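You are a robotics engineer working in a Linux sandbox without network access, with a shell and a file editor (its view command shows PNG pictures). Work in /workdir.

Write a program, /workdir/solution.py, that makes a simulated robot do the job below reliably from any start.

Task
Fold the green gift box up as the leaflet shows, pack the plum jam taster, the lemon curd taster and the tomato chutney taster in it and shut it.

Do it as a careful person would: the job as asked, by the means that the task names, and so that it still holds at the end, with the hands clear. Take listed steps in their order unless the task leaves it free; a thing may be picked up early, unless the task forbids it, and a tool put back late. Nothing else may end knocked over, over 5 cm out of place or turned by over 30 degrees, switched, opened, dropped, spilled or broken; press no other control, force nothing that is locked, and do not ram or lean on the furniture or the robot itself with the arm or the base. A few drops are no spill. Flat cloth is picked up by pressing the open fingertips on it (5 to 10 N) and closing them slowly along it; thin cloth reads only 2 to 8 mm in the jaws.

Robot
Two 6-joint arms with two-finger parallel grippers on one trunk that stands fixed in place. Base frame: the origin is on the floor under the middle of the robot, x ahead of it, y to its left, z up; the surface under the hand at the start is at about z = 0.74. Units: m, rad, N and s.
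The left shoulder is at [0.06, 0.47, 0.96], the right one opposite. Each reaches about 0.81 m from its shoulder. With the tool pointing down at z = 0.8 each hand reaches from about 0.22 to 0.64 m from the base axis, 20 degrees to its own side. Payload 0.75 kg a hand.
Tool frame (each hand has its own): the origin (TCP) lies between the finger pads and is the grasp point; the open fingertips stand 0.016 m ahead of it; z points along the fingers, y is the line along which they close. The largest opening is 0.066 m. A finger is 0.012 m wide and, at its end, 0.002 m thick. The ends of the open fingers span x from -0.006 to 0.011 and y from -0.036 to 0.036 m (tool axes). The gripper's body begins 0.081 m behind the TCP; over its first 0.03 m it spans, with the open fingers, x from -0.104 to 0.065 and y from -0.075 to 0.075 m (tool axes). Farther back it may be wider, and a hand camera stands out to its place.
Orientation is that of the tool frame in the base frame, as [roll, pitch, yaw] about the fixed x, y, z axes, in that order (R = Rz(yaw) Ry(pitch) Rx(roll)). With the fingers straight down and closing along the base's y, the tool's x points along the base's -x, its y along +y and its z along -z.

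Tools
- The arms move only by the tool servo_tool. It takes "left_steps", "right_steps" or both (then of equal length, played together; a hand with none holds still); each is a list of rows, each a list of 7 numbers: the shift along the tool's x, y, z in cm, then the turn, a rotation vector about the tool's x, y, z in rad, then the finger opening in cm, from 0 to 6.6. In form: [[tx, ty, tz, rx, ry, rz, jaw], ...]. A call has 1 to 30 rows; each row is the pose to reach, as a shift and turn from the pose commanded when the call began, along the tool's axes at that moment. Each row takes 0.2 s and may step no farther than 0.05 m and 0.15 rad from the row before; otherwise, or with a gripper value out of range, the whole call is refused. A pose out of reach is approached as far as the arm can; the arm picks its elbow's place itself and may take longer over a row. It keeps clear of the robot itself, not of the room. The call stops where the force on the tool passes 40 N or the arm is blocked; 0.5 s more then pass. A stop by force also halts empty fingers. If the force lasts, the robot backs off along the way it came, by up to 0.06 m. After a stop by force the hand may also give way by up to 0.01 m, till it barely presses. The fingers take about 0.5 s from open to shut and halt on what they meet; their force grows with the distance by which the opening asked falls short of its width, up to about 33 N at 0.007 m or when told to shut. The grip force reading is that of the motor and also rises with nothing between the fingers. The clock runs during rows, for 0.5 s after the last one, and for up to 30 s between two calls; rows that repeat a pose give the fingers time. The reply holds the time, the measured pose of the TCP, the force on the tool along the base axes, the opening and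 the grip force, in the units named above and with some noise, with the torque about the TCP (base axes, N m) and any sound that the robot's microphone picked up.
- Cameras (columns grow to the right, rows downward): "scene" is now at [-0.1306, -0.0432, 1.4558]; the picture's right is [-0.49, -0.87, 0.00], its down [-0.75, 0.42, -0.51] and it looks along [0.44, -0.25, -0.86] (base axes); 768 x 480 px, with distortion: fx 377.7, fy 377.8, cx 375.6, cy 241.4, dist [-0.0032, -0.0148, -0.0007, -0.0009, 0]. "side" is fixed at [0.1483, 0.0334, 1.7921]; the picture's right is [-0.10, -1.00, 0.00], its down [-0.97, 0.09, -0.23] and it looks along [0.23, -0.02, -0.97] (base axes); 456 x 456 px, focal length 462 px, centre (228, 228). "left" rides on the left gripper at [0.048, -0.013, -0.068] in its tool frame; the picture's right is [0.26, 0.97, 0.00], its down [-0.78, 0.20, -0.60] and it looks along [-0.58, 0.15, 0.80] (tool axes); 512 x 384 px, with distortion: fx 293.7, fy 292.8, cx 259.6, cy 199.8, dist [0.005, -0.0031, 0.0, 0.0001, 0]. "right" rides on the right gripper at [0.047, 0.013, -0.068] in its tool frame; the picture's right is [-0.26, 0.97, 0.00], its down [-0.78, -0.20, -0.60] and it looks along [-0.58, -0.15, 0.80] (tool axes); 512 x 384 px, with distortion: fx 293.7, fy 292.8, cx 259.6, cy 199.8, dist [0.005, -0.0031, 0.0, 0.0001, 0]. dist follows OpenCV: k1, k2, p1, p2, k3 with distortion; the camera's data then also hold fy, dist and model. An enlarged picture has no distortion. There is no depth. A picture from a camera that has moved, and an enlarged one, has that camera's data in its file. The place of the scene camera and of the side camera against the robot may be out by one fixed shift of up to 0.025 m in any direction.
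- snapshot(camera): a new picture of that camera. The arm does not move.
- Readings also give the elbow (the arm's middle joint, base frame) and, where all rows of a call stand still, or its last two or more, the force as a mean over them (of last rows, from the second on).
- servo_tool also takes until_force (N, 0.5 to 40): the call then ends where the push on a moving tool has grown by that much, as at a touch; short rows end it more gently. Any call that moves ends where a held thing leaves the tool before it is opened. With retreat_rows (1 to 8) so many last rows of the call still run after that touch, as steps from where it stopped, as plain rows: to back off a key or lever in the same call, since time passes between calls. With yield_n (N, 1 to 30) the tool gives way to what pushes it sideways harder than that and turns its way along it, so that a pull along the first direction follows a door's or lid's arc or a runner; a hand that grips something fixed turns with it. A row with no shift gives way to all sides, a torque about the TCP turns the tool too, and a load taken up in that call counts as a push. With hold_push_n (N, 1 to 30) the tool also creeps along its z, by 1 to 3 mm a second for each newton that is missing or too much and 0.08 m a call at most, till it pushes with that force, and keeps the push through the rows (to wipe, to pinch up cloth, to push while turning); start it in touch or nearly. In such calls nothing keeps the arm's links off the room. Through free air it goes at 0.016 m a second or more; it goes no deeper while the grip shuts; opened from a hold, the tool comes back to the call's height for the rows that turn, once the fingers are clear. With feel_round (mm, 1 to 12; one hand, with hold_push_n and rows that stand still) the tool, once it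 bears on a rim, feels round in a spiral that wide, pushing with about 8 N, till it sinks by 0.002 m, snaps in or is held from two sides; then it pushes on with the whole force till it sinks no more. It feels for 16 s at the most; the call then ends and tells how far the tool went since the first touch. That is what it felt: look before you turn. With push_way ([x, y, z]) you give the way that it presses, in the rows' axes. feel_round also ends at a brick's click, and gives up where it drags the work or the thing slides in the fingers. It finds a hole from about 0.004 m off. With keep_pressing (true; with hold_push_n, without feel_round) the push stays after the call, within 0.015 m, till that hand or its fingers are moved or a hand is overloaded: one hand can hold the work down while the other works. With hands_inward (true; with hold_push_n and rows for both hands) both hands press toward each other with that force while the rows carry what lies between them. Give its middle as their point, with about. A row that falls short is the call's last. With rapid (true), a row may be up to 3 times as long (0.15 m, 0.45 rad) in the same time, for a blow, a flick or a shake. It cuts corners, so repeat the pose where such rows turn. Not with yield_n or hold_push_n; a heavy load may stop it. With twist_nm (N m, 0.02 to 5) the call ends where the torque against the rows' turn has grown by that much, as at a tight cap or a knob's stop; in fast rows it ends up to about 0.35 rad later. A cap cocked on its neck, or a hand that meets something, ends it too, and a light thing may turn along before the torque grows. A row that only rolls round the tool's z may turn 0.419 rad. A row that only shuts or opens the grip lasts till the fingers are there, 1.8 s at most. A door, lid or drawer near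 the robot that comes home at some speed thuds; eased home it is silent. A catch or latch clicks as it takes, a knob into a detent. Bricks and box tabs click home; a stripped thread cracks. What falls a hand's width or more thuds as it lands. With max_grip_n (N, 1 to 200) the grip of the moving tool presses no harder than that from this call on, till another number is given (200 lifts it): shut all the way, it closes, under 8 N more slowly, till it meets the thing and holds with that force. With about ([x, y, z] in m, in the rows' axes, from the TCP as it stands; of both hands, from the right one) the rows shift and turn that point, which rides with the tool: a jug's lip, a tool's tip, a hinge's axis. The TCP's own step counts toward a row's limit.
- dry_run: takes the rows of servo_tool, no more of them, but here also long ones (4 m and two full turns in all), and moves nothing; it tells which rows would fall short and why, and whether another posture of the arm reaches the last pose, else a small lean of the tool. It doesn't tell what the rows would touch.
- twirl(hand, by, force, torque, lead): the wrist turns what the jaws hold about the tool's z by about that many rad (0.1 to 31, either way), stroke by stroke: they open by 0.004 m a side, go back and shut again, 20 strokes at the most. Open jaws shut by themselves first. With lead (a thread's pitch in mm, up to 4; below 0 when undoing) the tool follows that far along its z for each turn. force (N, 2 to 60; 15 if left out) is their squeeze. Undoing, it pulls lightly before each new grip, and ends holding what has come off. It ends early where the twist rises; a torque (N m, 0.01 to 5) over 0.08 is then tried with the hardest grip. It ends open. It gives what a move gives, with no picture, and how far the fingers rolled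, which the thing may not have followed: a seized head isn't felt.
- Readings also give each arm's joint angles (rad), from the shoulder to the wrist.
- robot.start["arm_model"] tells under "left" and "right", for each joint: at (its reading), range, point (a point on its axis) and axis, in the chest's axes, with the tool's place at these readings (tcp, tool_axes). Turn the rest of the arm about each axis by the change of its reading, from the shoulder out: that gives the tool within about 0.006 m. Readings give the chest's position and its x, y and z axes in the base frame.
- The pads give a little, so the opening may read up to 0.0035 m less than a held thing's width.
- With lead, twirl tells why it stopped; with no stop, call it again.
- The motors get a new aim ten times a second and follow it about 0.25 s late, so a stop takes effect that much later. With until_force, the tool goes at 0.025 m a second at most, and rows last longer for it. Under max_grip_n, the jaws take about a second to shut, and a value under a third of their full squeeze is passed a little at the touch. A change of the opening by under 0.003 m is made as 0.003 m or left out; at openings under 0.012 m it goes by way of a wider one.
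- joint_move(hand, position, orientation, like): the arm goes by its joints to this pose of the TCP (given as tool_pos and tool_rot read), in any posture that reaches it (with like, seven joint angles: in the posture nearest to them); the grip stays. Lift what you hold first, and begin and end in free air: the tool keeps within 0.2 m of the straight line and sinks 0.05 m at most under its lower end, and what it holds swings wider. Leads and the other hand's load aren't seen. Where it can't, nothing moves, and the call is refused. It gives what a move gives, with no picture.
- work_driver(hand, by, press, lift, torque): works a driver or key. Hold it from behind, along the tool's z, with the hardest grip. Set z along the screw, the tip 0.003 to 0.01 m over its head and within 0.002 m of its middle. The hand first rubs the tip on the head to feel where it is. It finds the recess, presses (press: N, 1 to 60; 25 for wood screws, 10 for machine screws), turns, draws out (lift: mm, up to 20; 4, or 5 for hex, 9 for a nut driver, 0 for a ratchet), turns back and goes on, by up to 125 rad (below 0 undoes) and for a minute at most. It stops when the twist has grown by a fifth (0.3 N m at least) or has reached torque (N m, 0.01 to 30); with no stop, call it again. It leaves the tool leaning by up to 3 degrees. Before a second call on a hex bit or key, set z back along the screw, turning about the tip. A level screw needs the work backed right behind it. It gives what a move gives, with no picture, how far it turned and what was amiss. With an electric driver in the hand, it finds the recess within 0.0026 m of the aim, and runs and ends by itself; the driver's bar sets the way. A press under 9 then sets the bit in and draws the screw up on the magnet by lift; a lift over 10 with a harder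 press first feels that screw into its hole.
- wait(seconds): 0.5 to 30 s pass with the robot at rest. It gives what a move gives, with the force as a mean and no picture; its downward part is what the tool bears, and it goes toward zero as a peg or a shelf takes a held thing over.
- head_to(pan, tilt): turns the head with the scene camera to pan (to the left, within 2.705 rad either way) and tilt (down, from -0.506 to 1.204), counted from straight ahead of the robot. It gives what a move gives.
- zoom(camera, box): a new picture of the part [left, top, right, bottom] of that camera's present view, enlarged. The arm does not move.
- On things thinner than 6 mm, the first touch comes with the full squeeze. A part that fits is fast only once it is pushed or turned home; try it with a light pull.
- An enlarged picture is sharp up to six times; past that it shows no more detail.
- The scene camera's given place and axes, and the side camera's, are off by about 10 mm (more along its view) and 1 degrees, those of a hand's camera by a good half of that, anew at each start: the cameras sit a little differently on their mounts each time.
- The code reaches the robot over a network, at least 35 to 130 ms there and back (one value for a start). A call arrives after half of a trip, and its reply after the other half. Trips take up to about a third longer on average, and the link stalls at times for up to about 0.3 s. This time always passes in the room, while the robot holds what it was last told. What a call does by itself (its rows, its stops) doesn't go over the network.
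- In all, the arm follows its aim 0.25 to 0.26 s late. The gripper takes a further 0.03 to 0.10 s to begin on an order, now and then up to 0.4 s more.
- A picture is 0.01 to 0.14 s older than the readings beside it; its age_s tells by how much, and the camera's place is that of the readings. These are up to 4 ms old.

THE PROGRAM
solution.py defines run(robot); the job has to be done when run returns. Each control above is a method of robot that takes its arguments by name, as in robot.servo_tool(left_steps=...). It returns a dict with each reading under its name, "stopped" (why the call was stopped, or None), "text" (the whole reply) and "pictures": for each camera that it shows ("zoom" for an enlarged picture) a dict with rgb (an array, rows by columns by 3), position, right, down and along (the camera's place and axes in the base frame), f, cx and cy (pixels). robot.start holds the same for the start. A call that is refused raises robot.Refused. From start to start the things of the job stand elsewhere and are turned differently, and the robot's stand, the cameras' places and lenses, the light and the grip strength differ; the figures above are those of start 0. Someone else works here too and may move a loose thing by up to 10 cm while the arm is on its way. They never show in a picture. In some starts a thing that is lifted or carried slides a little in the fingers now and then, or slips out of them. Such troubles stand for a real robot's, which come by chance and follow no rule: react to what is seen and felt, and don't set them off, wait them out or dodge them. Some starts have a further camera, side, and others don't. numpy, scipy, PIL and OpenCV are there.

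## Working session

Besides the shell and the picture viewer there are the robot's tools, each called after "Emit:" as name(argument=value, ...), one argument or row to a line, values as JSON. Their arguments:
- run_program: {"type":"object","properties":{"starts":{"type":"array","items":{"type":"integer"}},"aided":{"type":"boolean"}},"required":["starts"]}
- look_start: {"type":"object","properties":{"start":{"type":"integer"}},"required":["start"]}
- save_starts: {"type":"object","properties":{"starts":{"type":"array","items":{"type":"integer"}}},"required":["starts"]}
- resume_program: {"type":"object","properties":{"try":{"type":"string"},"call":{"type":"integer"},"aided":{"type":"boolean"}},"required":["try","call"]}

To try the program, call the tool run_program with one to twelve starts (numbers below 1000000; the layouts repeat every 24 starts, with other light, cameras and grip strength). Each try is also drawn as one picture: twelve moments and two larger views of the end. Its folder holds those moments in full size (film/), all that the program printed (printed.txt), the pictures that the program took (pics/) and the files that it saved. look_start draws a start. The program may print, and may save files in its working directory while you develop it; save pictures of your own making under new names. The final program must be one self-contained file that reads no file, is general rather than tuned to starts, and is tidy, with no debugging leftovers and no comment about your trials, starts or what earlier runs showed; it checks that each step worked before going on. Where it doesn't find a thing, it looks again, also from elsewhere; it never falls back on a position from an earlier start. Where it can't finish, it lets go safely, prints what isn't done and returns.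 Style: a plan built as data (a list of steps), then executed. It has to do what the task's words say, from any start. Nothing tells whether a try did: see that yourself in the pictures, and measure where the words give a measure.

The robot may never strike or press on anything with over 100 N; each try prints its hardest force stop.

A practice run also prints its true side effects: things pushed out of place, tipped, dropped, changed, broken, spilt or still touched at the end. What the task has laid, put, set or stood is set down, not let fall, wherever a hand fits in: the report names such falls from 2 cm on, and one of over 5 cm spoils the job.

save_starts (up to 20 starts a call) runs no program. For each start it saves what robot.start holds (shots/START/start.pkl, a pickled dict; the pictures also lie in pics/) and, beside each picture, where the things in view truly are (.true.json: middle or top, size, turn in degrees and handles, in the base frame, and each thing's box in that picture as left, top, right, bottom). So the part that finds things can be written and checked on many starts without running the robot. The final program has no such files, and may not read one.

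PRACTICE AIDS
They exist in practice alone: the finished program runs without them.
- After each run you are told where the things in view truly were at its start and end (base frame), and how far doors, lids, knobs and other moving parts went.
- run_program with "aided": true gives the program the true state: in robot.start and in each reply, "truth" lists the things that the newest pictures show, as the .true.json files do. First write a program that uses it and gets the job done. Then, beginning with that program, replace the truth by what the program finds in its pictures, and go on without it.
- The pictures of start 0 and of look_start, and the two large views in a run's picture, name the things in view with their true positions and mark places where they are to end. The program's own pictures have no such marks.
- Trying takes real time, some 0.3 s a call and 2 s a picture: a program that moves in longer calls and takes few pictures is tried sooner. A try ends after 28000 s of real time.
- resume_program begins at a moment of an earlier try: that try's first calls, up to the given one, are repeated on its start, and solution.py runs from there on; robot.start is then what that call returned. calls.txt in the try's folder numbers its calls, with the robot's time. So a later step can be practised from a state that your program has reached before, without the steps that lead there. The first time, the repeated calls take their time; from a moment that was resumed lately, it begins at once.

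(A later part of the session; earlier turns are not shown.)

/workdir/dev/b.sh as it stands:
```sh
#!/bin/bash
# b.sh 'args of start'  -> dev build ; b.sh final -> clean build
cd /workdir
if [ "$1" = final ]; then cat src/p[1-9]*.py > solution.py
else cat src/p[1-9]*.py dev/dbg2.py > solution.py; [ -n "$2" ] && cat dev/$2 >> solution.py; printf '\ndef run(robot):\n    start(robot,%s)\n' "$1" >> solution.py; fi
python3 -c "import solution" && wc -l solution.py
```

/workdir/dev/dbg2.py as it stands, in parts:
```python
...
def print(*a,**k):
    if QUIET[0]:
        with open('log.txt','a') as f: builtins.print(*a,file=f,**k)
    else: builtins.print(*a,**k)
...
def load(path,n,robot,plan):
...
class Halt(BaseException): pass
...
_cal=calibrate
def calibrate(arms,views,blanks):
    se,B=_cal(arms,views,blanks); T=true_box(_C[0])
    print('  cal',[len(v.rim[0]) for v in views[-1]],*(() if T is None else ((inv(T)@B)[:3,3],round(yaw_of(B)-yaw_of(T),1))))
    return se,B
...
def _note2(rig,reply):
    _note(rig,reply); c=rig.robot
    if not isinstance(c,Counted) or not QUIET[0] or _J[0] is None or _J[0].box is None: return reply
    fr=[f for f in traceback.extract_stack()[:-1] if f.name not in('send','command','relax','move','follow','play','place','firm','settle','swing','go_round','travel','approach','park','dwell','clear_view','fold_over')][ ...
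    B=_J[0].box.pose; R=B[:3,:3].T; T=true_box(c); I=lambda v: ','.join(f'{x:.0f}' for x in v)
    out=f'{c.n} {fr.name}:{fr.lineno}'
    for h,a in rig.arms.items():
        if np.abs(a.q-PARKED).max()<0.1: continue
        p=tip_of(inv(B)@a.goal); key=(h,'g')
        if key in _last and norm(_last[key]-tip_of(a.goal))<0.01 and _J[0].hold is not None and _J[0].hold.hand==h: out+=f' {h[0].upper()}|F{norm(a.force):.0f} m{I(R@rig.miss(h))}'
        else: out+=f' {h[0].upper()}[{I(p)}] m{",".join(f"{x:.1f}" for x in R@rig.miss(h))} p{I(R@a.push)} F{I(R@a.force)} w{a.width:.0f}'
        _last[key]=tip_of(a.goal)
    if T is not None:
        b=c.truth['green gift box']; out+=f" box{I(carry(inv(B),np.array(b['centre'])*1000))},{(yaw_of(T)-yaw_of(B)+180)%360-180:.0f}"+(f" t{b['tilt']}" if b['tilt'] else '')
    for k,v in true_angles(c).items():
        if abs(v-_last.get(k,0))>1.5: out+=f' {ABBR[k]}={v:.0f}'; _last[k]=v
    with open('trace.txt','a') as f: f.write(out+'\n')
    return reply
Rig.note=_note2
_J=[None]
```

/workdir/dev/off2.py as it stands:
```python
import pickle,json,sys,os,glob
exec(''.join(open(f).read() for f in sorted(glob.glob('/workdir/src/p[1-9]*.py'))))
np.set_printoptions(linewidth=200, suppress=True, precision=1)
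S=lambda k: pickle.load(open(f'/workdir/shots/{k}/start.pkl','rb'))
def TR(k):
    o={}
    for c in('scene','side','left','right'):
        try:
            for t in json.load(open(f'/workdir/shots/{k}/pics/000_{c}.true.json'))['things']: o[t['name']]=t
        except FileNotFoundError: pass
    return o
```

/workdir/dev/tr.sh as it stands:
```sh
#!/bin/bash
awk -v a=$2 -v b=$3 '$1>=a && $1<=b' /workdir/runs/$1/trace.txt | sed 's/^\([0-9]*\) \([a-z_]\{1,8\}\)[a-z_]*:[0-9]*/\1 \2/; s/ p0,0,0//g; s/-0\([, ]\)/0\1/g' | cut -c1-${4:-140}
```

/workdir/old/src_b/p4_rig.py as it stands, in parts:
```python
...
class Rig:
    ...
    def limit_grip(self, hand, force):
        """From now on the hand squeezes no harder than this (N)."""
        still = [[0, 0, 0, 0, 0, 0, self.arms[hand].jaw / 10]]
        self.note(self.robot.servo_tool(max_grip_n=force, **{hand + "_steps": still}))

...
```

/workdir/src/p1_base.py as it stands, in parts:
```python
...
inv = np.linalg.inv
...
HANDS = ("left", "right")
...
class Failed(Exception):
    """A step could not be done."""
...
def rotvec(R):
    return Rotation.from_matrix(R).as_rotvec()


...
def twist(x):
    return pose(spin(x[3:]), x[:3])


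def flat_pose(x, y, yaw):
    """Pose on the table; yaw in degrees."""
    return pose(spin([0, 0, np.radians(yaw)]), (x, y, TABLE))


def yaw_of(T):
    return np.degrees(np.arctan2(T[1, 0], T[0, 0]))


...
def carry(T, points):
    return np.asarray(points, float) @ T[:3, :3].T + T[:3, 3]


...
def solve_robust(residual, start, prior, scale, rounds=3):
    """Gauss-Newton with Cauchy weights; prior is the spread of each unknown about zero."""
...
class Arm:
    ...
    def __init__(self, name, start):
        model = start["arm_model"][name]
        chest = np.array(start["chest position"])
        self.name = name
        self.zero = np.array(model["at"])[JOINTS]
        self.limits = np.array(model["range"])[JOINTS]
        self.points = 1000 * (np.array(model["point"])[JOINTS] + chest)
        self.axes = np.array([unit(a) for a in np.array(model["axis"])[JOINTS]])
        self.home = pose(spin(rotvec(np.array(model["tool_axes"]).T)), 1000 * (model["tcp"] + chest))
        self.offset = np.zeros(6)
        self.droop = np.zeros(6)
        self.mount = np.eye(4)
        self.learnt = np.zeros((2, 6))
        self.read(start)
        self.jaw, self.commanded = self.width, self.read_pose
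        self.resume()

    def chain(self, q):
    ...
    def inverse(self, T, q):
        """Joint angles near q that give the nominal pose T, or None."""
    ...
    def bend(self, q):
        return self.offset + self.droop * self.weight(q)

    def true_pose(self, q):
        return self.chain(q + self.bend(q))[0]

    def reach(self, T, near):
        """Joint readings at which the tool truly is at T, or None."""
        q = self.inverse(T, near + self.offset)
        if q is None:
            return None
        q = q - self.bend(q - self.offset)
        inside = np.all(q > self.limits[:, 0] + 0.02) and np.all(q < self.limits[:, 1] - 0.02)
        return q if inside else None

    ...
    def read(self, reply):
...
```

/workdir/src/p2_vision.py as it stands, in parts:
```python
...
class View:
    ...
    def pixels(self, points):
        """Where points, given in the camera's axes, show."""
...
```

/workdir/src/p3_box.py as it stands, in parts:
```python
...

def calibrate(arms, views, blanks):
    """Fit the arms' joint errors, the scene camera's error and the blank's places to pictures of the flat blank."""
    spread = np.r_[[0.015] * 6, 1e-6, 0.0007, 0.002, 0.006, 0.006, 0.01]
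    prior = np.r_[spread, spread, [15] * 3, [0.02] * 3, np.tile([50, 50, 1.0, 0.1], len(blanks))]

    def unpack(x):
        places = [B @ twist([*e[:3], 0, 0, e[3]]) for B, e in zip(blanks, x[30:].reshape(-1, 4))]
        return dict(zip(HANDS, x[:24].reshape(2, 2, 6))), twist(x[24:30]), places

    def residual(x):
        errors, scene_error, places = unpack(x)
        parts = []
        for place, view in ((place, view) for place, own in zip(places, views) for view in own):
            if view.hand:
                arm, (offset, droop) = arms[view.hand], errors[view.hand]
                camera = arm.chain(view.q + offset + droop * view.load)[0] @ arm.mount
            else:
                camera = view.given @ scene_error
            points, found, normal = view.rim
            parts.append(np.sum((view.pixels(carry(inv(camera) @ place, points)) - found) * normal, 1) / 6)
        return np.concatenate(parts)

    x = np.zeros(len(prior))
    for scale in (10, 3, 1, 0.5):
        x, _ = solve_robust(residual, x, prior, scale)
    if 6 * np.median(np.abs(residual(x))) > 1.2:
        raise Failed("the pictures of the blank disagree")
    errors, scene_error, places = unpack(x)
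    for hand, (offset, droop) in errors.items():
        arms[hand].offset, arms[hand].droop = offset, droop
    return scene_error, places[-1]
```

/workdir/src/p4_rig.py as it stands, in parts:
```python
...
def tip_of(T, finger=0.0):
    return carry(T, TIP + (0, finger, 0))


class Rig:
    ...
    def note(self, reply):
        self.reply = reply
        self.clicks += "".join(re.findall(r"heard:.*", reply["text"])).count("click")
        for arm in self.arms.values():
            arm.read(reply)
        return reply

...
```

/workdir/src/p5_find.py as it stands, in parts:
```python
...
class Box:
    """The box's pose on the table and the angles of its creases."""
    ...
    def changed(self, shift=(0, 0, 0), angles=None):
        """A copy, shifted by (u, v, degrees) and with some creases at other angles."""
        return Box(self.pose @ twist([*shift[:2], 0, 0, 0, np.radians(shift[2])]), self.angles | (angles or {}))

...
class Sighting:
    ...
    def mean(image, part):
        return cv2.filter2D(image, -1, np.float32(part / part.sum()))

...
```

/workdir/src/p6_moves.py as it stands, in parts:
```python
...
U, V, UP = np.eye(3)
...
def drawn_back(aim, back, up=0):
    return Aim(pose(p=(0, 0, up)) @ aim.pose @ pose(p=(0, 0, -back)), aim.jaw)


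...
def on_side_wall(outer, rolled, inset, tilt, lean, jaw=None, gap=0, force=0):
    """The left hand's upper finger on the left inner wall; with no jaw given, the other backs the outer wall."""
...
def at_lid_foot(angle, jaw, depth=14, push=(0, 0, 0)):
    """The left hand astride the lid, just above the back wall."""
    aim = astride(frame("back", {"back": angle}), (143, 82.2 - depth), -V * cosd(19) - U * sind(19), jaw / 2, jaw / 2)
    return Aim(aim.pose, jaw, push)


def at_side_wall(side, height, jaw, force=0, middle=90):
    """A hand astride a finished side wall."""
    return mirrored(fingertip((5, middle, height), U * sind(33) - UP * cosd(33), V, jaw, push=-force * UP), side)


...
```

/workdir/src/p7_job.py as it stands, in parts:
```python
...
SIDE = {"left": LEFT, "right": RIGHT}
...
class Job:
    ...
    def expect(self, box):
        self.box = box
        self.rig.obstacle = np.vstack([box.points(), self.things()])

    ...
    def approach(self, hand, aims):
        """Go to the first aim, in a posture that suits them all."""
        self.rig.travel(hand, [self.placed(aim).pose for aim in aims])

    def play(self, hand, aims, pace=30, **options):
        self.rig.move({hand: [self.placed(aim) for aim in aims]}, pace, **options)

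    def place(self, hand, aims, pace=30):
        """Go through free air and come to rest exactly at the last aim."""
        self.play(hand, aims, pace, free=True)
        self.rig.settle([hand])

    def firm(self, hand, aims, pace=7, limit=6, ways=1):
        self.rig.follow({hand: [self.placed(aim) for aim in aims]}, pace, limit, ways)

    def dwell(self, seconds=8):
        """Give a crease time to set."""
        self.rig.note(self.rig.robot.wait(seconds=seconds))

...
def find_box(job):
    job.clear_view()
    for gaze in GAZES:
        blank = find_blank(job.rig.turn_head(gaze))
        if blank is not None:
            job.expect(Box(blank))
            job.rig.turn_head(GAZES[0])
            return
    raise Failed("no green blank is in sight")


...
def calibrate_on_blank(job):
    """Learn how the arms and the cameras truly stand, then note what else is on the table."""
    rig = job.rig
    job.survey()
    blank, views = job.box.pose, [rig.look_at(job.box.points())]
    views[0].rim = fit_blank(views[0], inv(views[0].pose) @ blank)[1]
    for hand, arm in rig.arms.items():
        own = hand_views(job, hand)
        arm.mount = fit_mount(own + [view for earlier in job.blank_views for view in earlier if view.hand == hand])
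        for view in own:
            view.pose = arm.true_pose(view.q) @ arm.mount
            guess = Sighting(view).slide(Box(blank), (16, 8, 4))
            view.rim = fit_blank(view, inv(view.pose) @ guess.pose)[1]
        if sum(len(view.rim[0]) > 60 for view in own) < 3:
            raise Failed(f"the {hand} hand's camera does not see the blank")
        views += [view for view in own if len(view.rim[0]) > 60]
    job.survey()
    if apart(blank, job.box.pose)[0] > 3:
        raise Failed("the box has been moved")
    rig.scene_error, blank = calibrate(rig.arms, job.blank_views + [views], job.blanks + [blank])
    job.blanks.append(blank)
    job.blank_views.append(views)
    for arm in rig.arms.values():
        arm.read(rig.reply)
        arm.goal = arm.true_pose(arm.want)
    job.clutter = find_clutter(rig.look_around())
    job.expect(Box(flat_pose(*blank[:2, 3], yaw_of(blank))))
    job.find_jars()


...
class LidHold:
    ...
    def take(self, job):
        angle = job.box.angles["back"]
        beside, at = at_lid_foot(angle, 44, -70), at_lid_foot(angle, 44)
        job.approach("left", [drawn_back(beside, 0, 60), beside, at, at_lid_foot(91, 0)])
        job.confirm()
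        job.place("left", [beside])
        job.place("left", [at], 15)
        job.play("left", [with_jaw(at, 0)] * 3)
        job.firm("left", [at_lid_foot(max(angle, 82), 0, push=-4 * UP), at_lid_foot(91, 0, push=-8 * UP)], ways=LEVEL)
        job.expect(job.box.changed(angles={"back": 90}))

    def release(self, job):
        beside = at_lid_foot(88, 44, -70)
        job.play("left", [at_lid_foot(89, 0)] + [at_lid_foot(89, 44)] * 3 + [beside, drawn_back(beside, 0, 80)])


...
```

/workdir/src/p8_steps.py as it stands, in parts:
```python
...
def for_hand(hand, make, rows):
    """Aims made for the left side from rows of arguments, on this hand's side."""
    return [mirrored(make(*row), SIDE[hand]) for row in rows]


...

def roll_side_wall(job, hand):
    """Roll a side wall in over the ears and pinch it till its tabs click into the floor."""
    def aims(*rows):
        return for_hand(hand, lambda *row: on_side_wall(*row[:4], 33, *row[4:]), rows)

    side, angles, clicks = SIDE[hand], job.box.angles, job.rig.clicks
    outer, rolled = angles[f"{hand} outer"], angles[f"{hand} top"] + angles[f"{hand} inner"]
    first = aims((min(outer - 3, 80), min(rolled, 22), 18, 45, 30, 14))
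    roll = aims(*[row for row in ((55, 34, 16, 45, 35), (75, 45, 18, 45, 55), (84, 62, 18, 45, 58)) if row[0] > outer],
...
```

```bash
cd /workdir && f(){ dev/tr.sh $1 $2 $3 170 | sed 's/ [LR]|F[0-9]* m[-0-9,]*//; s/roll_sid //; s/ box[-0-9,]*//' | awk '{k=$2; if(k!=pk || /=/) print; pk=k}' | cut -c1-105; }; echo 22a; f 093_start22 540 580; echo 22b; f 093_start22 606 626; grep -n "HEARD" runs/093_start22/log.txt; echo left; f 093_start22 715 748
```

```text
22a
540 R[5,-72,40] m-0.2,2.2,3.6 p1,1,-4 F-3,-5,6 w46
541 R[5,-72,40] m0.2,1.8,2.2 p1,1,-5 F-1,-4,4 w46 rwt=91
542 R[5,-74,28] m1.7,2.3,6.5 F-3,-9,6 w40 riw=38 rwt=99
544 R[5,-74,28] m1.8,2.5,4.0 p1,1,-5 F0,-3,6 w40 riw=40
545 R[5,-74,28] m-0.1,0.9,-1.4 p0,0,-6 F0,-2,3 w40 riw=46
546 R[5,-78,23] m-0.3,3.3,2.1 F-1,-5,1 w35 riw=51
549 R[5,-78,23] m-0.8,0.0,1.0 p-1,-3,-1 F0,-3,1 w35 riw=55
550 R[5,-81,13] m-1.2,2.1,4.1 F-2,1,8 w28 riw=62
551 R[5,-84,13] m-1.1,1.6,4.9 F-1,2,0 w21 riw=86 rwt=81
552 R[5,-87,13] m0.6,-0.4,5.2 F0,4,0 w8 riw=111 rwt=69
556 R[5,-89,13] m0.7,2.1,5.3 F1,5,0 w8
558 R[5,-90,13] m1.1,1.4,4.4 F1,5,-2 w28 riw=97 rwt=74
559 R[5,-90,36] m2.3,2.4,0.3 F1,6,-2 w28 riw=91 row=89
560 R[5,-90,36] m0.5,-0.3,0.7 F2,6,-2 w29 riw=95
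561 R[5,-90,36] m-2.8,-0.4,2.1 F1,4,-1 w28 riw=93 rwt=71
562 R[5,-90,24] m-2.7,1.1,1.1 F-1,-5,1 w28 riw=90 rwt=78
565 R[5,-90,24] m0.0,-0.7,0.3 F0,-1,0 w28 riw=91
566 R[5,-90,24] m1.9,-0.8,-0.5 F-1,2,1 w28 riw=96 rwt=72
567 R[5,-90,46] m1.3,-0.6,1.3 F1,4,-1 w28 riw=87 rwt=69
568 R[5,-90,46] m2.0,1.2,3.2 F-1,-4,2 w28 riw=82
569 R[5,-90,46] m0.6,-1.4,-0.6 F1,3,2 w28 riw=88 rwt=71
570 R[5,-90,46] m0.2,1.0,0.2 F-1,-4,1 w28 riw=82
571 R[5,-90,46] m-0.1,1.2,0.7 F-1,-4,2 w28 riw=85 rwt=68
572 R[5,-90,80] m-1.4,1.6,1.9 F0,-1,-2 w4 riw=62 rwt=54 row=52 rfe=88 rbe=87
576 R[5,-90,72] m-4.3,0.7,-1.8 p0,0,-20 F3,1,22 w5 riw=66 rfe=90
577 R[5,-90,72] m-4.4,0.6,-1.9 p0,0,-20 F3,2,22 w4 rwt=53
578 R[-28,-90,135] m2.9,1.7,2.5 F2,5,-1 w4
579 perform R[-28,-90,135] m-29.9,-116.4,78.8 F1,4,0 w4
22b
606 R[5,-71,54] m2.2,-1.0,0.1 F-2,-5,1 w54 row=87
610 R[5,-72,40] m1.4,-0.3,0.9 F-1,-5,1 w45 riw=68 rwt=62 row=89
611 R[5,-74,28] m2.8,-0.3,1.1 F-1,-6,3 w39 riw=76 rwt=70
612 R[5,-74,28] m0.2,0.8,-0.3 p0,0,0 F1,-2,0 w41 row=87
613 R[5,-78,23] m0.5,0.6,-0.7 F-1,-4,2 w35 riw=82 rwt=73
614 R[5,-81,13] m0.4,-0.7,-1.8 F0,0,2 w29 riw=88 rwt=78 row=89
615 R[5,-84,13] m0.4,0.5,-1.7 F2,6,-4 w19 riw=96 rwt=76
616 R[5,-87,13] m0.2,-1.6,-0.5 F2,5,-3 w10 riw=103
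620 R[5,-90,13] m-0.1,0.4,-0.3 F2,6,0 w8
622 R[5,-90,13] m0.6,0.1,0.4 F1,6,-3 w28 rwt=77
623 R[5,-90,36] m0.6,0.5,1.4 F0,6,-1 w28
626 R[5,-90,36] m-0.7,1.3,-0.5 F0,-1,1 w28 riw=99 rwt=80
64:  HEARD 626 click, click
72:  HEARD 740 click, click
left
715 L[5,72,40] m2.5,0.1,1.0 p-5,3,2 F1,1,2 w46
716 L[5,72,40] m0.9,0.3,0.5 p-5,3,2 F1,2,2 w46 lwt=99
717 L[5,74,28] m3.2,-0.4,1.3 F-1,1,2 w42 liw=43
721 L[5,78,23] m2.2,-2.3,0.5 F0,1,2 w35 liw=52
725 L[5,81,13] m3.6,-1.0,5.5 F-6,4,18 w25 liw=67 lwt=95
726 L[5,84,13] m3.5,-2.3,5.4 F-4,2,7 w23 liw=76 lwt=88
727 L[5,87,13] m3.7,-2.9,6.1 F-2,0,4 w17 liw=96 lwt=75
728 L[5,89,13] m3.6,-1.3,5.7 F-3,-1,5 w8 liw=108 lwt=72
730 L[5,90,13] m2.3,-0.6,4.6 F0,-1,-2 w29 liw=101 lwt=78
731 L[5,90,36] m2.7,1.0,0.8 F0,-2,-3 w29
736 L[5,90,24] m-0.0,-2.2,1.5 F0,1,0 w28
740 L[5,90,24] m-1.4,-0.0,-0.5 F-1,2,1 w28 liw=99 lwt=80
741 L[5,90,80] m1.7,-4.2,2.1 F0,-1,-1 w5
745 L[5,90,72] m-1.1,1.4,-1.5 p0,0,-20 F5,0,21 w5 liw=88 lwt=93
747 L[-28,90,135] m-0.2,-1.5,0.6 F1,-3,-1 w5
748 perform L[-28,90,135] m32.9,-66.8,276.8 F0,0,-2 w5
```

```bash
cd /workdir && grep -n "def click" -A28 dev/dbg.py | cut -c1-200; python3 - <<'EOF'
from PIL import Image
im=Image.open('/workdir/start0/pics/000_scene.png'); print(im.size)
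EOF
ls pics | head -30
```

```text
294:def click(d,hand):
295-    n=lambda t: note(d,hand,t+' '+grip(d,hand),sideK(hand)[:3])
296-    A=lambda z,w,f=0: mirrored(fingertip((5,90,z),U*sind(33)-UP*cosd(33),V,w,0,-f*UP),SG[hand])
297-    play(d,hand,[A(36,28)],pace=12,settle=True); d.rig.limit_grip(hand,4)
298-    play(d,hand,[A(36,0)]*8); n('shut')
299-    for z,f in((30,4),(22,8),(16,8)): play(d,hand,[A(z,0,f)],pace=3); n('down')
300-    play(d,hand,[A(16,28)]*3); d.rig.limit_grip(hand,200)
301-    play(d,hand,[drawn_back(A(16,28),80)],pace=12); n('out')
302-def drag_by_side(d,hand,to):
303-    A=lambda z,w: at_side_wall(SG[hand],z,w); B=d.B; obst(d)
304-    d.rig.travel(hand,[B@drawn_back(A(40,30),70).pose,B@A(40,30).pose,to@A(40,30).pose,to@drawn_back(A(40,30),70).pose])
305-    play(d,hand,[drawn_back(A(40,30),45)],settle=True); play(d,hand,[A(40,30)],pace=15); play(d,hand,[A(40,0)]*3)
306-    d.rig.follow({hand:[placed(blend(B,to,t),A(40.5,0)) for t in(.5,1)]},10,4); d.B=to; note(d,hand,'carried',('fw',))
307-    play(d,hand,[A(40,30)]*3+[drawn_back(A(40,30),70)],pace=15); note(d,hand,'off',('fw',))
308-def jars_true(reply): return {t['name'].split()[0]:np.array(t['centre'])*1000 for t in reply.get('truth',[]) if t['name'].endswith(' taster')}
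309-def pack(d,jar,place,tilt):
310-    rig=d.rig; arm=rig.arms['right']; obst(d); foot=np.array([*jar[:2],745.])
311-    az=np.degrees(np.arctan2(jar[1]+470,jar[0]-60))-22; G=lambda w,up=0: drawn_back(at_jar(foot,tilt,az,w),0,up)
312-    P=lambda w,up=0,f=0: placed(d.B,drawn_back(at_jar(np.array([*place,CARD]),tilt,0,w,f),0,up))
313-    rig.travel('right',[G(62,90).pose,G(62).pose,G(62,90).pose,P(62,85).pose,P(62).pose])
314-    d.go(right=[G(62,35)],settle=True); d.go(right=[G(62)],pace=12,settle=True); d.go(right=[G(36)]*4); w=arm.width; g=grip(d,'right')
315-    d.go(right=[G(36,20),G(36,85)],pace=15,holding=True); d.go(right=[P(36,85)],pace=25,holding=True); d.go(right=[P(36,50)],pace=15,settle=True,holding=True)
316-    d.go(right=[P(36,6)],pace=10,settle=True,holding=True); m=rig.miss('right'); d.go(right=[P(36,-1.5)],pace=3,holding=True); m2=rig.miss('right')
317-    d.go(right=[P(50,-1)]*3); d.go(right=[P(50,15),drawn_back(P(50,15),30,60)],pace=12)
318-    print('jar',g,m,m2,{k:np.round(carry(inv(d.B),v)).astype(int).tolist() for k,v in jars_true(rig.reply).items()})
319-def hold_front(d,hand,P=14):
320-    A=lambda *a: over_front_wall(SG[hand],*a)
321-    goto(d,hand,drawn_back(A(30),70),A(30)); play(d,hand,[drawn_back(A(30),35)],settle=True); play(d,hand,[A(30)],pace=12,settle=True)
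322-    play(d,hand,[A(0)]*4+[A(0,P)]); note(d,hand,'hold '+grip(d,hand),('fw',))
(768, 480)
a.png
b.png
blank_raw.png
charts.png
m.png
m0.png
m1.png
m2.png
m3.png
```

```bash
cd /workdir && grep -n "def limit_grip" -A8 old/src_b/*.py old/*/*.py 2>/dev/null | head -14; grep -n "max_grip" -r old dev --include=*.py | head -5; python3 - <<'EOF'
import json
t=json.load(open('/workdir/shots/0/pics/000_scene.true.json'))['things']
for x in t[:16]: print(x['name'],{k:v for k,v in x.items() if k not in('name','box')} if 'inner' in x['name'] or 'gift box'==x['name'][-8:] and len(x['name'])<16 else '')
EOF
sed -n '/^#556/,$p' runs/093_start8/log.txt | head; dev/tr.sh 093_start8 580 596 150 | sed 's/roll_sid //'
```

```text
old/src_b/p4_rig.py:202:    def limit_grip(self, hand, force):
old/src_b/p4_rig.py-203-        """From now on the hand squeezes no harder than this (N)."""
old/src_b/p4_rig.py-204-        still = [[0, 0, 0, 0, 0, 0, self.arms[hand].jaw / 10]]
old/src_b/p4_rig.py-205-        self.note(self.robot.servo_tool(max_grip_n=force, **{hand + "_steps": still}))
old/src_b/p4_rig.py-206-
old/src_b/p4_rig.py-207-    def miss(self, hand):
old/src_b/p4_rig.py-208-        arm = self.arms[hand]
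old/src_b/p4_rig.py-209-        return tip_of(arm.pose) - tip_of(arm.goal)
old/src_b/p4_rig.py-210-
--
old/src_a/p4_rig.py:187:    def limit_grip(self, hand, force):
old/src_a/p4_rig.py-188-        """From now on the hand squeezes no harder than this (N)."""
old/src_a/p4_rig.py-189-        still = [[0, 0, 0, 0, 0, 0, self.arms[hand].jaw / 10]]
old/src_a/p4_rig.py-190-        self.note(self.robot.servo_tool(max_grip_n=force, **{hand + "_steps": still}))
old/src_b/p4_rig.py:205:        self.note(self.robot.servo_tool(max_grip_n=force, **{hand + "_steps": still}))
old/src_a/p4_rig.py:190:        self.note(self.robot.servo_tool(max_grip_n=force, **{hand + "_steps": still}))
dev/dbg_old.py:130:    g([A(0,0,P,0)],max_grip_n=F); sh('shut')
dev/dbg_old.py:170:    g([A(0,0,P,0)],max_grip_n=F); sh('shut')
dev/dbg_old.py:174:    g([A(top,0,P,66)],max_grip_n=200); sh('open')
green gift box {'centre': [0.322, 0.047, 0.741], 'size': [0.186, 0.113, 0.003], 'yaw': -105.0, 'tilt': 0, 'foot_top_z': [0.74, 0.743]}
plum jam taster 
green gift box inside 
lemon curd taster 
tomato chutney taster 
green gift box back wall 
green gift box right back ear 
green gift box right outer wall 
taster tray 
green gift box right wall top 
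green gift box front wall 
green gift box lid 
green gift box right front ear 
green gift box right lid wing 
green gift box right inner wall {'centre': [0.272, -0.144, 0.741], 'handles': [[0.266, -0.167, 0.741]], 'moves': 'turns', 'axis': [-0.97, 0.25, 0.0], 'pivot': [0.28, -0.113, 0.741], 'now': 0.0, 'shut_open': [90.0, 0.0]}
green gift box left back ear 
#556 t896 roll the right side wall in
  s559 [347 226] -13 err[-3  0]1 q0.69 
  s561 [346 226] -13 err[-4  0]1 q0.66 
  FAILED 595 ['roll_side_wall:1715']
Could not roll the right side wall in: the wall does not roll in.
  s603 [303  94] 1 err[-1  0]1 q0.59 row=6/nan rwt=7/nan riw=4/nan
#603 t964 raise the right side wall
  s605 [302  94] 0 err[-2  0]0 q0.62 rlw=-15/-1 l=11/35 bw=77/59
  s620 [345 225] -12 err[-4 -1]1 q0.52 l=11/35 bw=78/60
  s622 [345 226] -12 err[-4  0]1 q0.54 rlw=-10/-1 l=13/35 bw=76/60
580 take L[69,68,87] m0.9,0.6,0.4 p-2,1,-4 F3,-1,2 w2 box4,1,1,0
581 take L[55,68,88] m0.6,0.5,0.3 p-2,1,-8 F3,-1,8 w2 box4,1,1,0 rbe=88 bw=91
583 L|F9 m0,1,1 R[-20,-609,309] m13.7,402.0,-164.9 F1,0,2 w32 box2,-1,1,-0
584 L|F9 m0,0,1 R[5,-194,77] m-1.4,-0.9,-0.3 F-2,-2,2 w32 box2,-1,1,-0
585 L|F10 m0,0,1 R[5,-194,77] m0.8,-0.1,-0.7 F-2,-2,2 w32 box2,-1,1,-0
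586 L|F10 m0,0,1 R[5,-194,77] m1.3,0.4,0.8 F0,-1,-2 w32 box2,-1,1,-0
587 L|F10 m0,0,1 R[5,-194,77] m-0.4,-0.6,-0.2 F2,3,-2 w32 box2,-1,1,-0
588 L|F10 m0,1,0 R[5,-149,93] m1.4,-4.3,-3.0 F-4,-8,2 w34 box2,-1,2,0 row=60
589 L|F9 m0,1,0 R[5,-149,93] m1.1,-2.7,-2.9 p1,3,-1 F-4,-12,2 w34 box1,0,2,-1 t1
590 L|F9 m1,2,0 R[5,-149,93] m1.5,-0.7,-1.2 p1,3,0 F-3,-10,3 w34 box1,1,2,-1 t1
591 L|F11 m1,2,0 R[5,-149,93] m1.8,-0.6,-1.0 p-1,1,2 F-1,-8,1 w34 box1,1,3,-1 t1 riw=12
592 L|F23 m20,26,0 R[5,-110,89] m20.9,-23.5,-4.5 F-9,-32,12 w52 box22,24,2,0 t1 riw=15 row=59
593 L|F24 m21,28,0 R[5,-110,89] m22.0,-21.7,-4.4 p2,5,-2 F-10,-32,11 w52 box23,26,2,0 t1 rwt=6
594 L|F25 m21,28,0 R[5,-110,89] m22.2,-21.4,-4.6 p2,5,-2 F-9,-31,11 w52 box23,26,2,0 t1
595 L|F25 m21,28,0 R[5,-110,89] m22.2,-21.5,-4.7 p1,6,-2 F-9,-31,10 w52 box23,27,2,0 t1
596 withdraw L|F18 m21,27,0 R[5,-110,89] m24.7,-24.2,-5.4 p1,6,-2 F-3,-6,1 w54 box24,25,2,1 t1 riw=17
```

```bash
cd /workdir && awk '$1<=595' runs/093_start8/trace.txt | grep -o "^[0-9]* \|\b\(rfe\|rbe\|fw\|bw\)=[-0-9]*" | awk '/^[0-9]/{n=$1; next}{print n":"$1}' | tail -32 | tr '\n' ' '; echo; sed -n '/^#4[0-9][0-9]/,/^#556/p' runs/093_start8/log.txt | cut -c1-110 | tail -22; python3 dev/sv.py 2,640 093_start8:555,581 2>&1 | tail -1; ls runs/093_start8/sv5*
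```

```text
497:bw=82 498:rbe=54 499:rbe=80 500:rbe=81 500:bw=79 503:rbe=99 503:bw=71 503:rfe=111 503:fw=81 505:rbe=101 506:rbe=56 506:rfe=91 510:rbe=63 511:rbe=90 512:rbe=116 512:bw=69 513:rbe=146 513:bw=82 515:rbe=144 518:rbe=84 518:bw=74 549:rbe=86 550:rbe=89 554:rbe=84 566:fw=79 567:bw=70 569:fw=92 570:fw=87 577:bw=66 578:bw=81 581:rbe=88 581:bw=91 
#409 t660 fold the right front ear in
  s413 [380 225] 1 err[-4  0]1 q0.71 
  s415 [380 225] 1 err[-4  0]1 q0.71 rfe=-2/-10
  s428 [345 225] -13 err[-3 -1]1 q0.67 fw=78/87
  s430 [346 225] -13 err[-3 -1]1 q0.63 rfe=-1/-10 fw=77/87
  s436 [346 225] -13 err[-3 -1]1 q0.68 rfe=-1/-10
  s487 [346 225] -13 err[-4 -1]1 q0.77 rfe=92/91
#487 t762 fold the right back ear in
  s521 [346 225] -13 err[-4 -1]1 q0.79 rbe=84/84
#521 t816 lift the rim of the right side wall
  s542 [347 226] -13 err[-3 -1]1 q0.76 row=1/1 riw=8/nan rwt=8/nan
#542 t864 raise the right side wall
  s556 [347 226] -13 err[-3 -1]1 q0.71 row=50/50
#556 t896 roll the right side wall in
FileNotFoundError: [Errno 2] No such file or directory: '/workdir/runs/093_start8/sv555.pkl'
runs/093_start8/sv521.pkl
runs/093_start8/sv542.pkl
runs/093_start8/sv556.pkl
runs/093_start8/sv559.pkl
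runs/093_start8/sv561.pkl
runs/093_start8/sv572.pkl
runs/093_start8/sv574.pkl
runs/093_start8/sv582.pkl
```

```bash
cd /workdir && python3 dev/sv.py 2,640 093_start8:556,582 2>&1 | tail -1; cat dev/sv.py | head -30
```

```text
exec(open('/workdir/dev/off2.py').read())
def loadsv(f):
    d=pickle.load(open(f,'rb'))
    v=View(dict(rgb=d['rgb'],right=(1,0,0),down=(0,1,0),along=(0,0,1),position=(0,0,0),f=1,cx=0,cy=0)); v.pose=d['pose']; v.focal=d['focal']; v.centre=d['centre']; d['view']=v
    return d
def overlay(d,box,w=500):
    v=d['view']; im=np.ascontiguousarray(v.rgb.copy())
    for F,p in zip(box.frames(),PANELS.values()):
        cv2.polylines(im,[np.int32(16*v.project(carry(F,np.insert(p.outline,2,CARD/2,1))))],True,(255,255,0),1,cv2.LINE_AA,4)
    return cv2.resize(im,(w,w*im.shape[0]//im.shape[1]),interpolation=cv2.INTER_AREA)
def show(files,cols=3,w=500,draw=True):
    from PIL import Image
    T=[]
    for f in files:
        d=loadsv(f); im=overlay(d,Box(*d['fit']),w) if draw else cv2.resize(d['rgb'],(w,w*d['rgb'].shape[0]//d['rgb'].shape[1]),interpolation=cv2.INTER_AREA)
        cv2.putText(im,f.split('runs/')[-1][:-4],(3,14),0,0.45,(255,255,255)); T.append(im[:w*5//8-1])
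    while len(T)%cols: T.append(0*T[0])
    Image.fromarray(np.vstack([np.hstack(T[i:i+cols]) for i in range(0,len(T),cols)])).save('/tmp/m.png')
if __name__=='__main__' and sys.argv[0].endswith('sv.py'):
    o=sys.argv[1].split(','); show([f'/workdir/runs/{a.split(":")[0]}/sv{n}.pkl' for a in sys.argv[2:] for n in a.split(':')[1].split(',')],int(o[0]),int(o[1]),len(o)<3)
```

View /tmp/m.png

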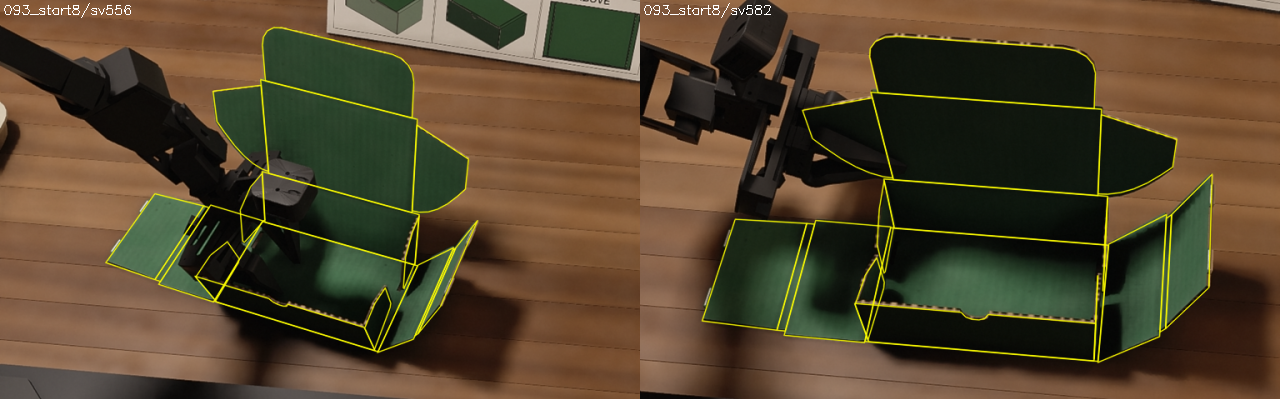

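```bash
cd /workdir && python3 - <<'EOF'
import re
p='src/p4_rig.py'; s=open(p).read()
s=s.replace('''    def miss(self, hand):''','''    def limit_grip(self, hand, force):
        """From now on the hand squeezes no harder than this (N)."""
        still = [[0, 0, 0, 0, 0, 0, self.arms[hand].jaw / 10]]
        self.note(self.robot.servo_tool(max_grip_n=force, **{hand + "_steps": still}))

    def miss(self, hand):''')
open(p,'w').write(s)
p='src/p7_job.py'; s=open(p).read()
s=s.replace("at, at_lid_foot(91, 0)])","at, at_lid_foot(87, 0)])").replace("at_lid_foot(max(angle, 82), 0, push=-4 * UP), at_lid_foot(91, 0, push=-8 * UP)]","at_lid_foot(max(angle, 80), 0, push=-4 * UP), at_lid_foot(87, 0, push=-8 * UP)]").replace('changed(angles={"back": 90})','changed(angles={"back": 87})')
s=s.replace("at_lid_foot(88, 44, -70)","at_lid_foot(86, 44, -70)").replace("[at_lid_foot(89, 0)] + [at_lid_foot(89, 44)] * 3","[at_lid_foot(86, 0)] + [at_lid_foot(86, 44)] * 3")
open(p,'w').write(s)
p='dev/dbg2.py'; s=open(p).read()
s=s.replace("if abs(v-_last.get(k,0))>1.5:","if abs(v-_last.get(k,0))>STEP_:").replace("_J=[None]","_J=[None]; STEP_=1.5")
open(p,'w').write(s)
EOF
cat > dev/e55.py <<'EOF'
STEP_=0.7
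def roll_side_wall(job, hand):
    def aims(*rows):
        return for_hand(hand, lambda *row: on_side_wall(*row[:4], 33, *row[4:]), rows)
    side, angles, clicks = SIDE[hand], job.box.angles, job.rig.clicks
    outer, rolled = angles[f"{hand} outer"], angles[f"{hand} top"] + angles[f"{hand} inner"]
    first = aims((min(outer - 3, 80), min(rolled, 22), 18, 45, 30, 14))
    roll = aims(*[row for row in ((55, 34, 16, 45, 35), (75, 45, 18, 45, 55), (84, 62, 18, 45, 58)) if row[0] > outer],
                (88, 80, 20, 35), (90, 100, 20, 25), (90, 125, 16, 12), (90, 142, 10, 4))
    job.approach(hand, [drawn_back(first[0], 20, 60)] + first + roll)
    job.place(hand, first)
    for aim in roll:
        job.firm(hand, [aim])
    job.rig.limit_grip(hand, 10)
    for width in (34,28,22,16,10):
        job.play(hand, [at_side_wall(side, 28, width-3 if width>10 else 0, middle=95 - width / 2)] * 3, 4); print('   w',width,job.rig.reply[hand+'_gripper_force'])
    job.dwell(1)
    for z,f in((28,4),(26,8),(24,12),(20,12),(16,12)):
        job.play(hand, [at_side_wall(side, z, 0,f)], 2)
    job.play(hand, [at_side_wall(side, 16, 0)], 2)
    job.play(hand, [at_side_wall(side, 16, 28)]*3, 2)
    job.rig.limit_grip(hand, 200)
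    raise Halt()
EOF
dev/b.sh 'attempts=1,resume=[("093_start4",618,"x")]' e55.py
```

```text
2125 solution.py
```

Emit:
resume_program(
  try="093_start4",
  call=618,
  aided=true,
)

```text
start 4: the program crashed; ended at 1007 s after 50 calls; force stops 1, the hardest at 51 N; side effects: none; picture: runs/095_start4/film.png
truly, at the start (base frame, m): green gift box middle [0.352, 0.186, 0.741], turned -84.0 degrees; plum jam taster middle [0.379, -0.187, 0.764], turned -140.0 degrees; green gift box inside top [0.356, 0.187, 0.743], turned -84.0 degrees; lemon curd taster middle [0.42, -0.236, 0.764], turned -140.0 degrees; tomato chutney taster middle [0.46, -0.284, 0.764], turned -140.0 degrees; green gift box right outer wall middle [0.364, 0.061, 0.741], turned to -0.0 degrees (shut 90.0, open 0.0); green gift box right front ear middle [0.276, 0.063, 0.741], turned to -0.0 degrees (shut 90.0, open 0.0); green gift box right wall top middle [0.368, 0.025, 0.741], turned to 0.0 degrees (shut 90.0, open 0.0); green gift box front wall middle [0.264, 0.178, 0.741], turned to 0.0 degrees (shut 90.0, open 0.0); green gift box right inner wall middle [0.371, -0.01, 0.741], turned to 0.0 degrees (shut 90.0, open 0.0); green gift box right back ear middle [0.451, 0.081, 0.741], turned to 0.0 degrees (shut 90.0, open 0.0); green gift box back wall middle [0.441, 0.195, 0.741], turned to -0.0 degrees (shut 90.0, open 0.0); taster tray middle [0.42, -0.236, 0.746], turned -140.0 degrees; green gift box right lid wing middle [0.538, 0.098, 0.741], turned to 0.0 degrees (shut 90.0, open 0.0); green gift box left front ear middle [0.253, 0.292, 0.741], turned to -0.0 degrees (shut 90.0, open 0.0); green gift box left outer wall middle [0.339, 0.312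, 0.741], turned to -0.0 degrees (shut 90.0, open 0.0)
truly, at the end (base frame, m): green gift box middle [0.334, 0.119, 0.742], turned -91.0 degrees; plum jam taster middle [0.379, -0.187, 0.764], turned -140.0 degrees; green gift box inside top [0.338, 0.119, 0.743], turned -91.0 degrees; lemon curd taster middle [0.42, -0.236, 0.764], turned -140.0 degrees; tomato chutney taster middle [0.46, -0.284, 0.764], turned -140.0 degrees; green gift box left lid wing middle [0.424, 0.224, 0.857], turned to 0.1 degrees (shut 90.0, open 0.0); green gift box left inner wall middle [0.338, 0.316, 0.743], turned to -0.0 degrees (shut 90.0, open 0.0); green gift box left wall top middle [0.337, 0.281, 0.742], turned to 0.3 degrees (shut 90.0, open 0.0); green gift box left front ear middle [0.278, 0.235, 0.773], turned to 1.5 degrees (shut 90.0, open 0.0); green gift box left back ear middle [0.399, 0.233, 0.772], turned to 4.9 degrees (shut 90.0, open 0.0); green gift box left outer wall middle [0.336, 0.245, 0.742], turned to 0.5 degrees (shut 90.0, open 0.0); green gift box tuck flap middle [0.444, 0.117, 0.938], turned to -0.0 degrees (shut 90.0, open 0.0); taster tray middle [0.42, -0.236, 0.746], turned -140.0 degrees; green gift box lid middle [0.422, 0.118, 0.857], turned to -0.1 degrees (shut 90.0, open 0.0)
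truly, parts that move: green gift box right outer wall turns from 90 (shut) to 0 (open) degrees: -0 at the start, -3.3 to 0.3 on the way, 0.1 at the end; green gift box right front ear turns from 90 (shut) to 0 (open) degrees: -0 at the start, -25.5 to 16.1 on the way, -3.8 at the end; green gift box right wall top turns from 90 (shut) to 0 (open) degrees: 0 at the start, 0 to 2.5 on the way, 1 at the end; green gift box front wall turns from 90 (shut) to 0 (open) degrees: 0 at the start, 0 to 145.6 on the way, 85.1 at the end; green gift box right inner wall turns from 90 (shut) to 0 (open) degrees: 0 at the start, -0.2 to 0 on the way, -0 at the end; green gift box right back ear turns from 90 (shut) to 0 (open) degrees: 0 at the start, 0 to 0 on the way, 0 at the end; green gift box back wall turns from 90 (shut) to 0 (open) degrees: -0 at the start, -0 to 133.1 on the way, 74.9 at the end; green gift box right lid wing turns from 90 (shut) to 0 (open) degrees: 0 at the start, -0.8 to 0 on the way, -0.8 at the end
Traceback (most recent call last):
  File "solution.py", line 1947, in execute
    plan[index].perform(job)
    ~~~~~~~~~~~~~~~~~~~^^^^^
  File "solution.py", line 2046, in _perform2
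    try: _perform(step,job)
         ~~~~~~~~^^^^^^^^^^
  File "solution.py", line 1863, in perform
    self.action(job, *self.arguments)
    ~~~~~~~~~~~^^^^^^^^^^^^^^^^^^^^^^
  File "solution.py", line 2110, in roll_side_wall
    job.place(hand, first)
    ~~~~~~~~~^^^^^^^^^^^^^
  File "solution.py", line 1205, in place
    self.play(hand, aims, pace, free=True)
    ~~~~~~~~~^^^^^^^^^^^^^^^^^^^^^^^^^^^^^
  File "solution.py", line 1201, in play
    self.rig.move({hand: [self.placed(aim) for aim in aims]}, pace, **options)
    ~~~~~~~~~~~~~^^^^^^^^^^^^^^^^^^^^^^^^^^^^^^^^^^^^^^^^^^^^^^^^^^^^^^^^^^^^^
  File "solution.py", line 733, in move
    self.send(orders, holding)
    ~~~~~~~~~^^^^^^^^^^^^^^^^^
  File "solution.py", line 715, in send
    raise Failed(f"a move was {stopped}")
<run_path>.Failed: a move was stopped in row 3 (right hand): the force on the tool passed its limit at 51 N (the readings are from after the stop); the commanded pose is now the measured one

During handling of the above exception, another exception occurred:

Traceback (most recent call last):
  File "solution.py", line 2125, in run
    start(robot,attempts=1,resume=[("093_start4",618,"x")])
    ~~~~~^^^^^^^^^^^^^^^^^^^^^^^^^^^^^^^^^^^^^^^^^^^^^^^^^^
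  File "solution.py", line 2075, in start
    try: undone=execute(job,plan,attempts)
                ~~~~~~~^^^^^^^^^^^^^^^^^^^
  File "solution.py", line 1953, in execute
    index = recover(job, plan, index)
  File "solution.py", line 1935, in recover
    before, step = plan[index - 1:index + 1]
    ^^^^^^^^^^^^
ValueError: not enough values to unpack (expected 2, got 0)
```

```bash
cd /workdir && for s in 1 4 8 15 19 22; do grep " cal " runs/093_start$s/log.txt | sed 's/.*\] \[/[/' | tr '\n' ' '; echo; done
```

```text
[  5.7 -10.8   0.2] -1.4 [10.  -4.9  0.5] -0.7 
[1.5 1.2 0.8] -0.2 [0.4 1.4 0.9] 0.6 
[-1.9 -0.   0.3] -0.3 [-3.7  0.5  1. ] 0.5 
[-1.6 -2.6 -1.3] -0.1 [-5.9 -0.3 -0.6] 0.4 
[ 0.4 -0.6  0.7] -0.8 [-0.5  1.   0.9] -0.1 
[ 3.4 -2.3  0.2] -0.7 [ 2.9 -2.3  0.7] -0.3 
```

```bash
cd /workdir && python3 - <<'EOF'
p='src/p1_base.py'; s=open(p).read()
s=s.replace("""        self.mount = np.eye(4)
""","""        self.stand = self.mount = np.eye(4)
""")
s=s.replace("return self.chain(q + self.bend(q))[0]","return self.stand @ self.chain(q + self.bend(q))[0]")
s=s.replace("q = self.inverse(T, near + self.offset)","q = self.inverse(inv(self.stand) @ T, near + self.offset)")
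open(p,'w').write(s)
p='src/p3_box.py'; s=open(p).read()
a=s.index('def calibrate(')
s=s[:a]+'''def calibrate(arms, views, blanks):
    """Fit the errors of the arms' joints, of their stand and of the scene camera, and the blank's places,
    to pictures of the flat blank."""
    spread = np.r_[[0.02] * 3, [0.03] * 3, 1e-6, 0.001, 0.002, 0.008, 0.008, 0.01]
    prior = np.r_[spread, spread, [15] * 3, [0.02] * 3, 2, 0.007, 0.007, np.tile([50, 50, 0.1], len(blanks))]
    middle = flat_pose(340, 100, 0)

    def unpack(x):
        stand = middle @ twist([0, 0, *x[30:33], 0]) @ inv(middle)
        places = [B @ twist([u, v, 0, 0, 0, turn]) for B, (u, v, turn) in zip(blanks, x[33:].reshape(-1, 3))]
        return dict(zip(HANDS, x[:24].reshape(2, 2, 6))), twist(x[24:30]), stand, places

    def residual(x):
        errors, scene_error, stand, places = unpack(x)
        parts = []
        for place, view in ((place, view) for place, own in zip(places, views) for view in own):
            if view.hand:
                arm, (offset, droop) = arms[view.hand], errors[view.hand]
                camera = stand @ arm.chain(view.q + offset + droop * view.load)[0] @ arm.mount
            else:
                camera = view.given @ scene_error
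            points, found, normal = view.rim
            parts.append(np.sum((view.pixels(carry(inv(camera) @ place, points)) - found) * normal, 1) / 6)
        return np.concatenate(parts)

    x = np.zeros(len(prior))
    for scale in (10, 3, 1, 0.5):
        x, _ = solve_robust(residual, x, prior, scale)
    if 6 * np.median(np.abs(residual(x))) > 1.2:
        raise Failed("the pictures of the blank disagree")
    errors, scene_error, stand, places = unpack(x)
    for hand, (offset, droop) in errors.items():
        arms[hand].offset, arms[hand].droop, arms[hand].stand = offset, droop, stand
    return scene_error, places[-1]
'''
open(p,'w').write(s)
p='src/p7_job.py'; s=open(p).read()
s=s.replace("job.expect(Box(flat_pose(*blank[:2, 3], yaw_of(blank))))","job.expect(Box(blank))")
open(p,'w').write(s)
EOF
cat > dev/t48.py <<'EOF'
exec(open('/workdir/dev/off2.py').read())
exec(open('/workdir/dev/dbg2.py').read())
for run in('094_start1','094_start15'):
    arms,bv,blanks,extra,T=pickle.load(open(f'/tmp/{run}.pkl','rb'))
    def ev(B):
        e=np.array([tip_of(inv(v.M)@inv(arms[v.hand].mount))-tip_of(inv(B)@arms[v.hand].true_pose(v.q)) for v in extra])
        print(run,'L',e[:22].mean(0),np.sqrt((e[:22]**2).mean(0)),'R',e[22:].mean(0),np.sqrt((e[22:]**2).mean(0)))
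    for a in arms.values(): a.stand=np.eye(4)
    flat=[flat_pose(*B[:2,3],yaw_of(B)) for B in blanks]; ev(flat[-1])
    se,B=_cal(arms,bv,flat); ev(B); print((inv(T)@B)[:3,3],1000*rotvec(arms['left'].stand[:3,:3]))
EOF
python3 dev/t48.py
```

```text
094_start1 L [-0.7  0.2 -0.6] [1.2 1.1 1. ] R [-0.6  0.4 -0.1] [0.9 0.6 0.5]
094_start1 L [-0.7  0.2  0.2] [1.2 1.1 0.9] R [-0.7  0.5  0.7] [1.  0.7 0.9]
[10.  -5.7  0. ] [0.9 0.4 0. ]
094_start15 L [-1.2  0.3 -0.6] [1.5 1.2 1.5] R [-0.2  0.3  0.8] [1.2 0.7 1.3]
094_start15 L [-0.9 -0.2  0.2] [1.2 1.2 0.9] R [-0.3 -0.2  0.5] [1.  0.6 0.7]
[-6.1 -0.4  0. ] [ -3.  -10.6   0. ]
```

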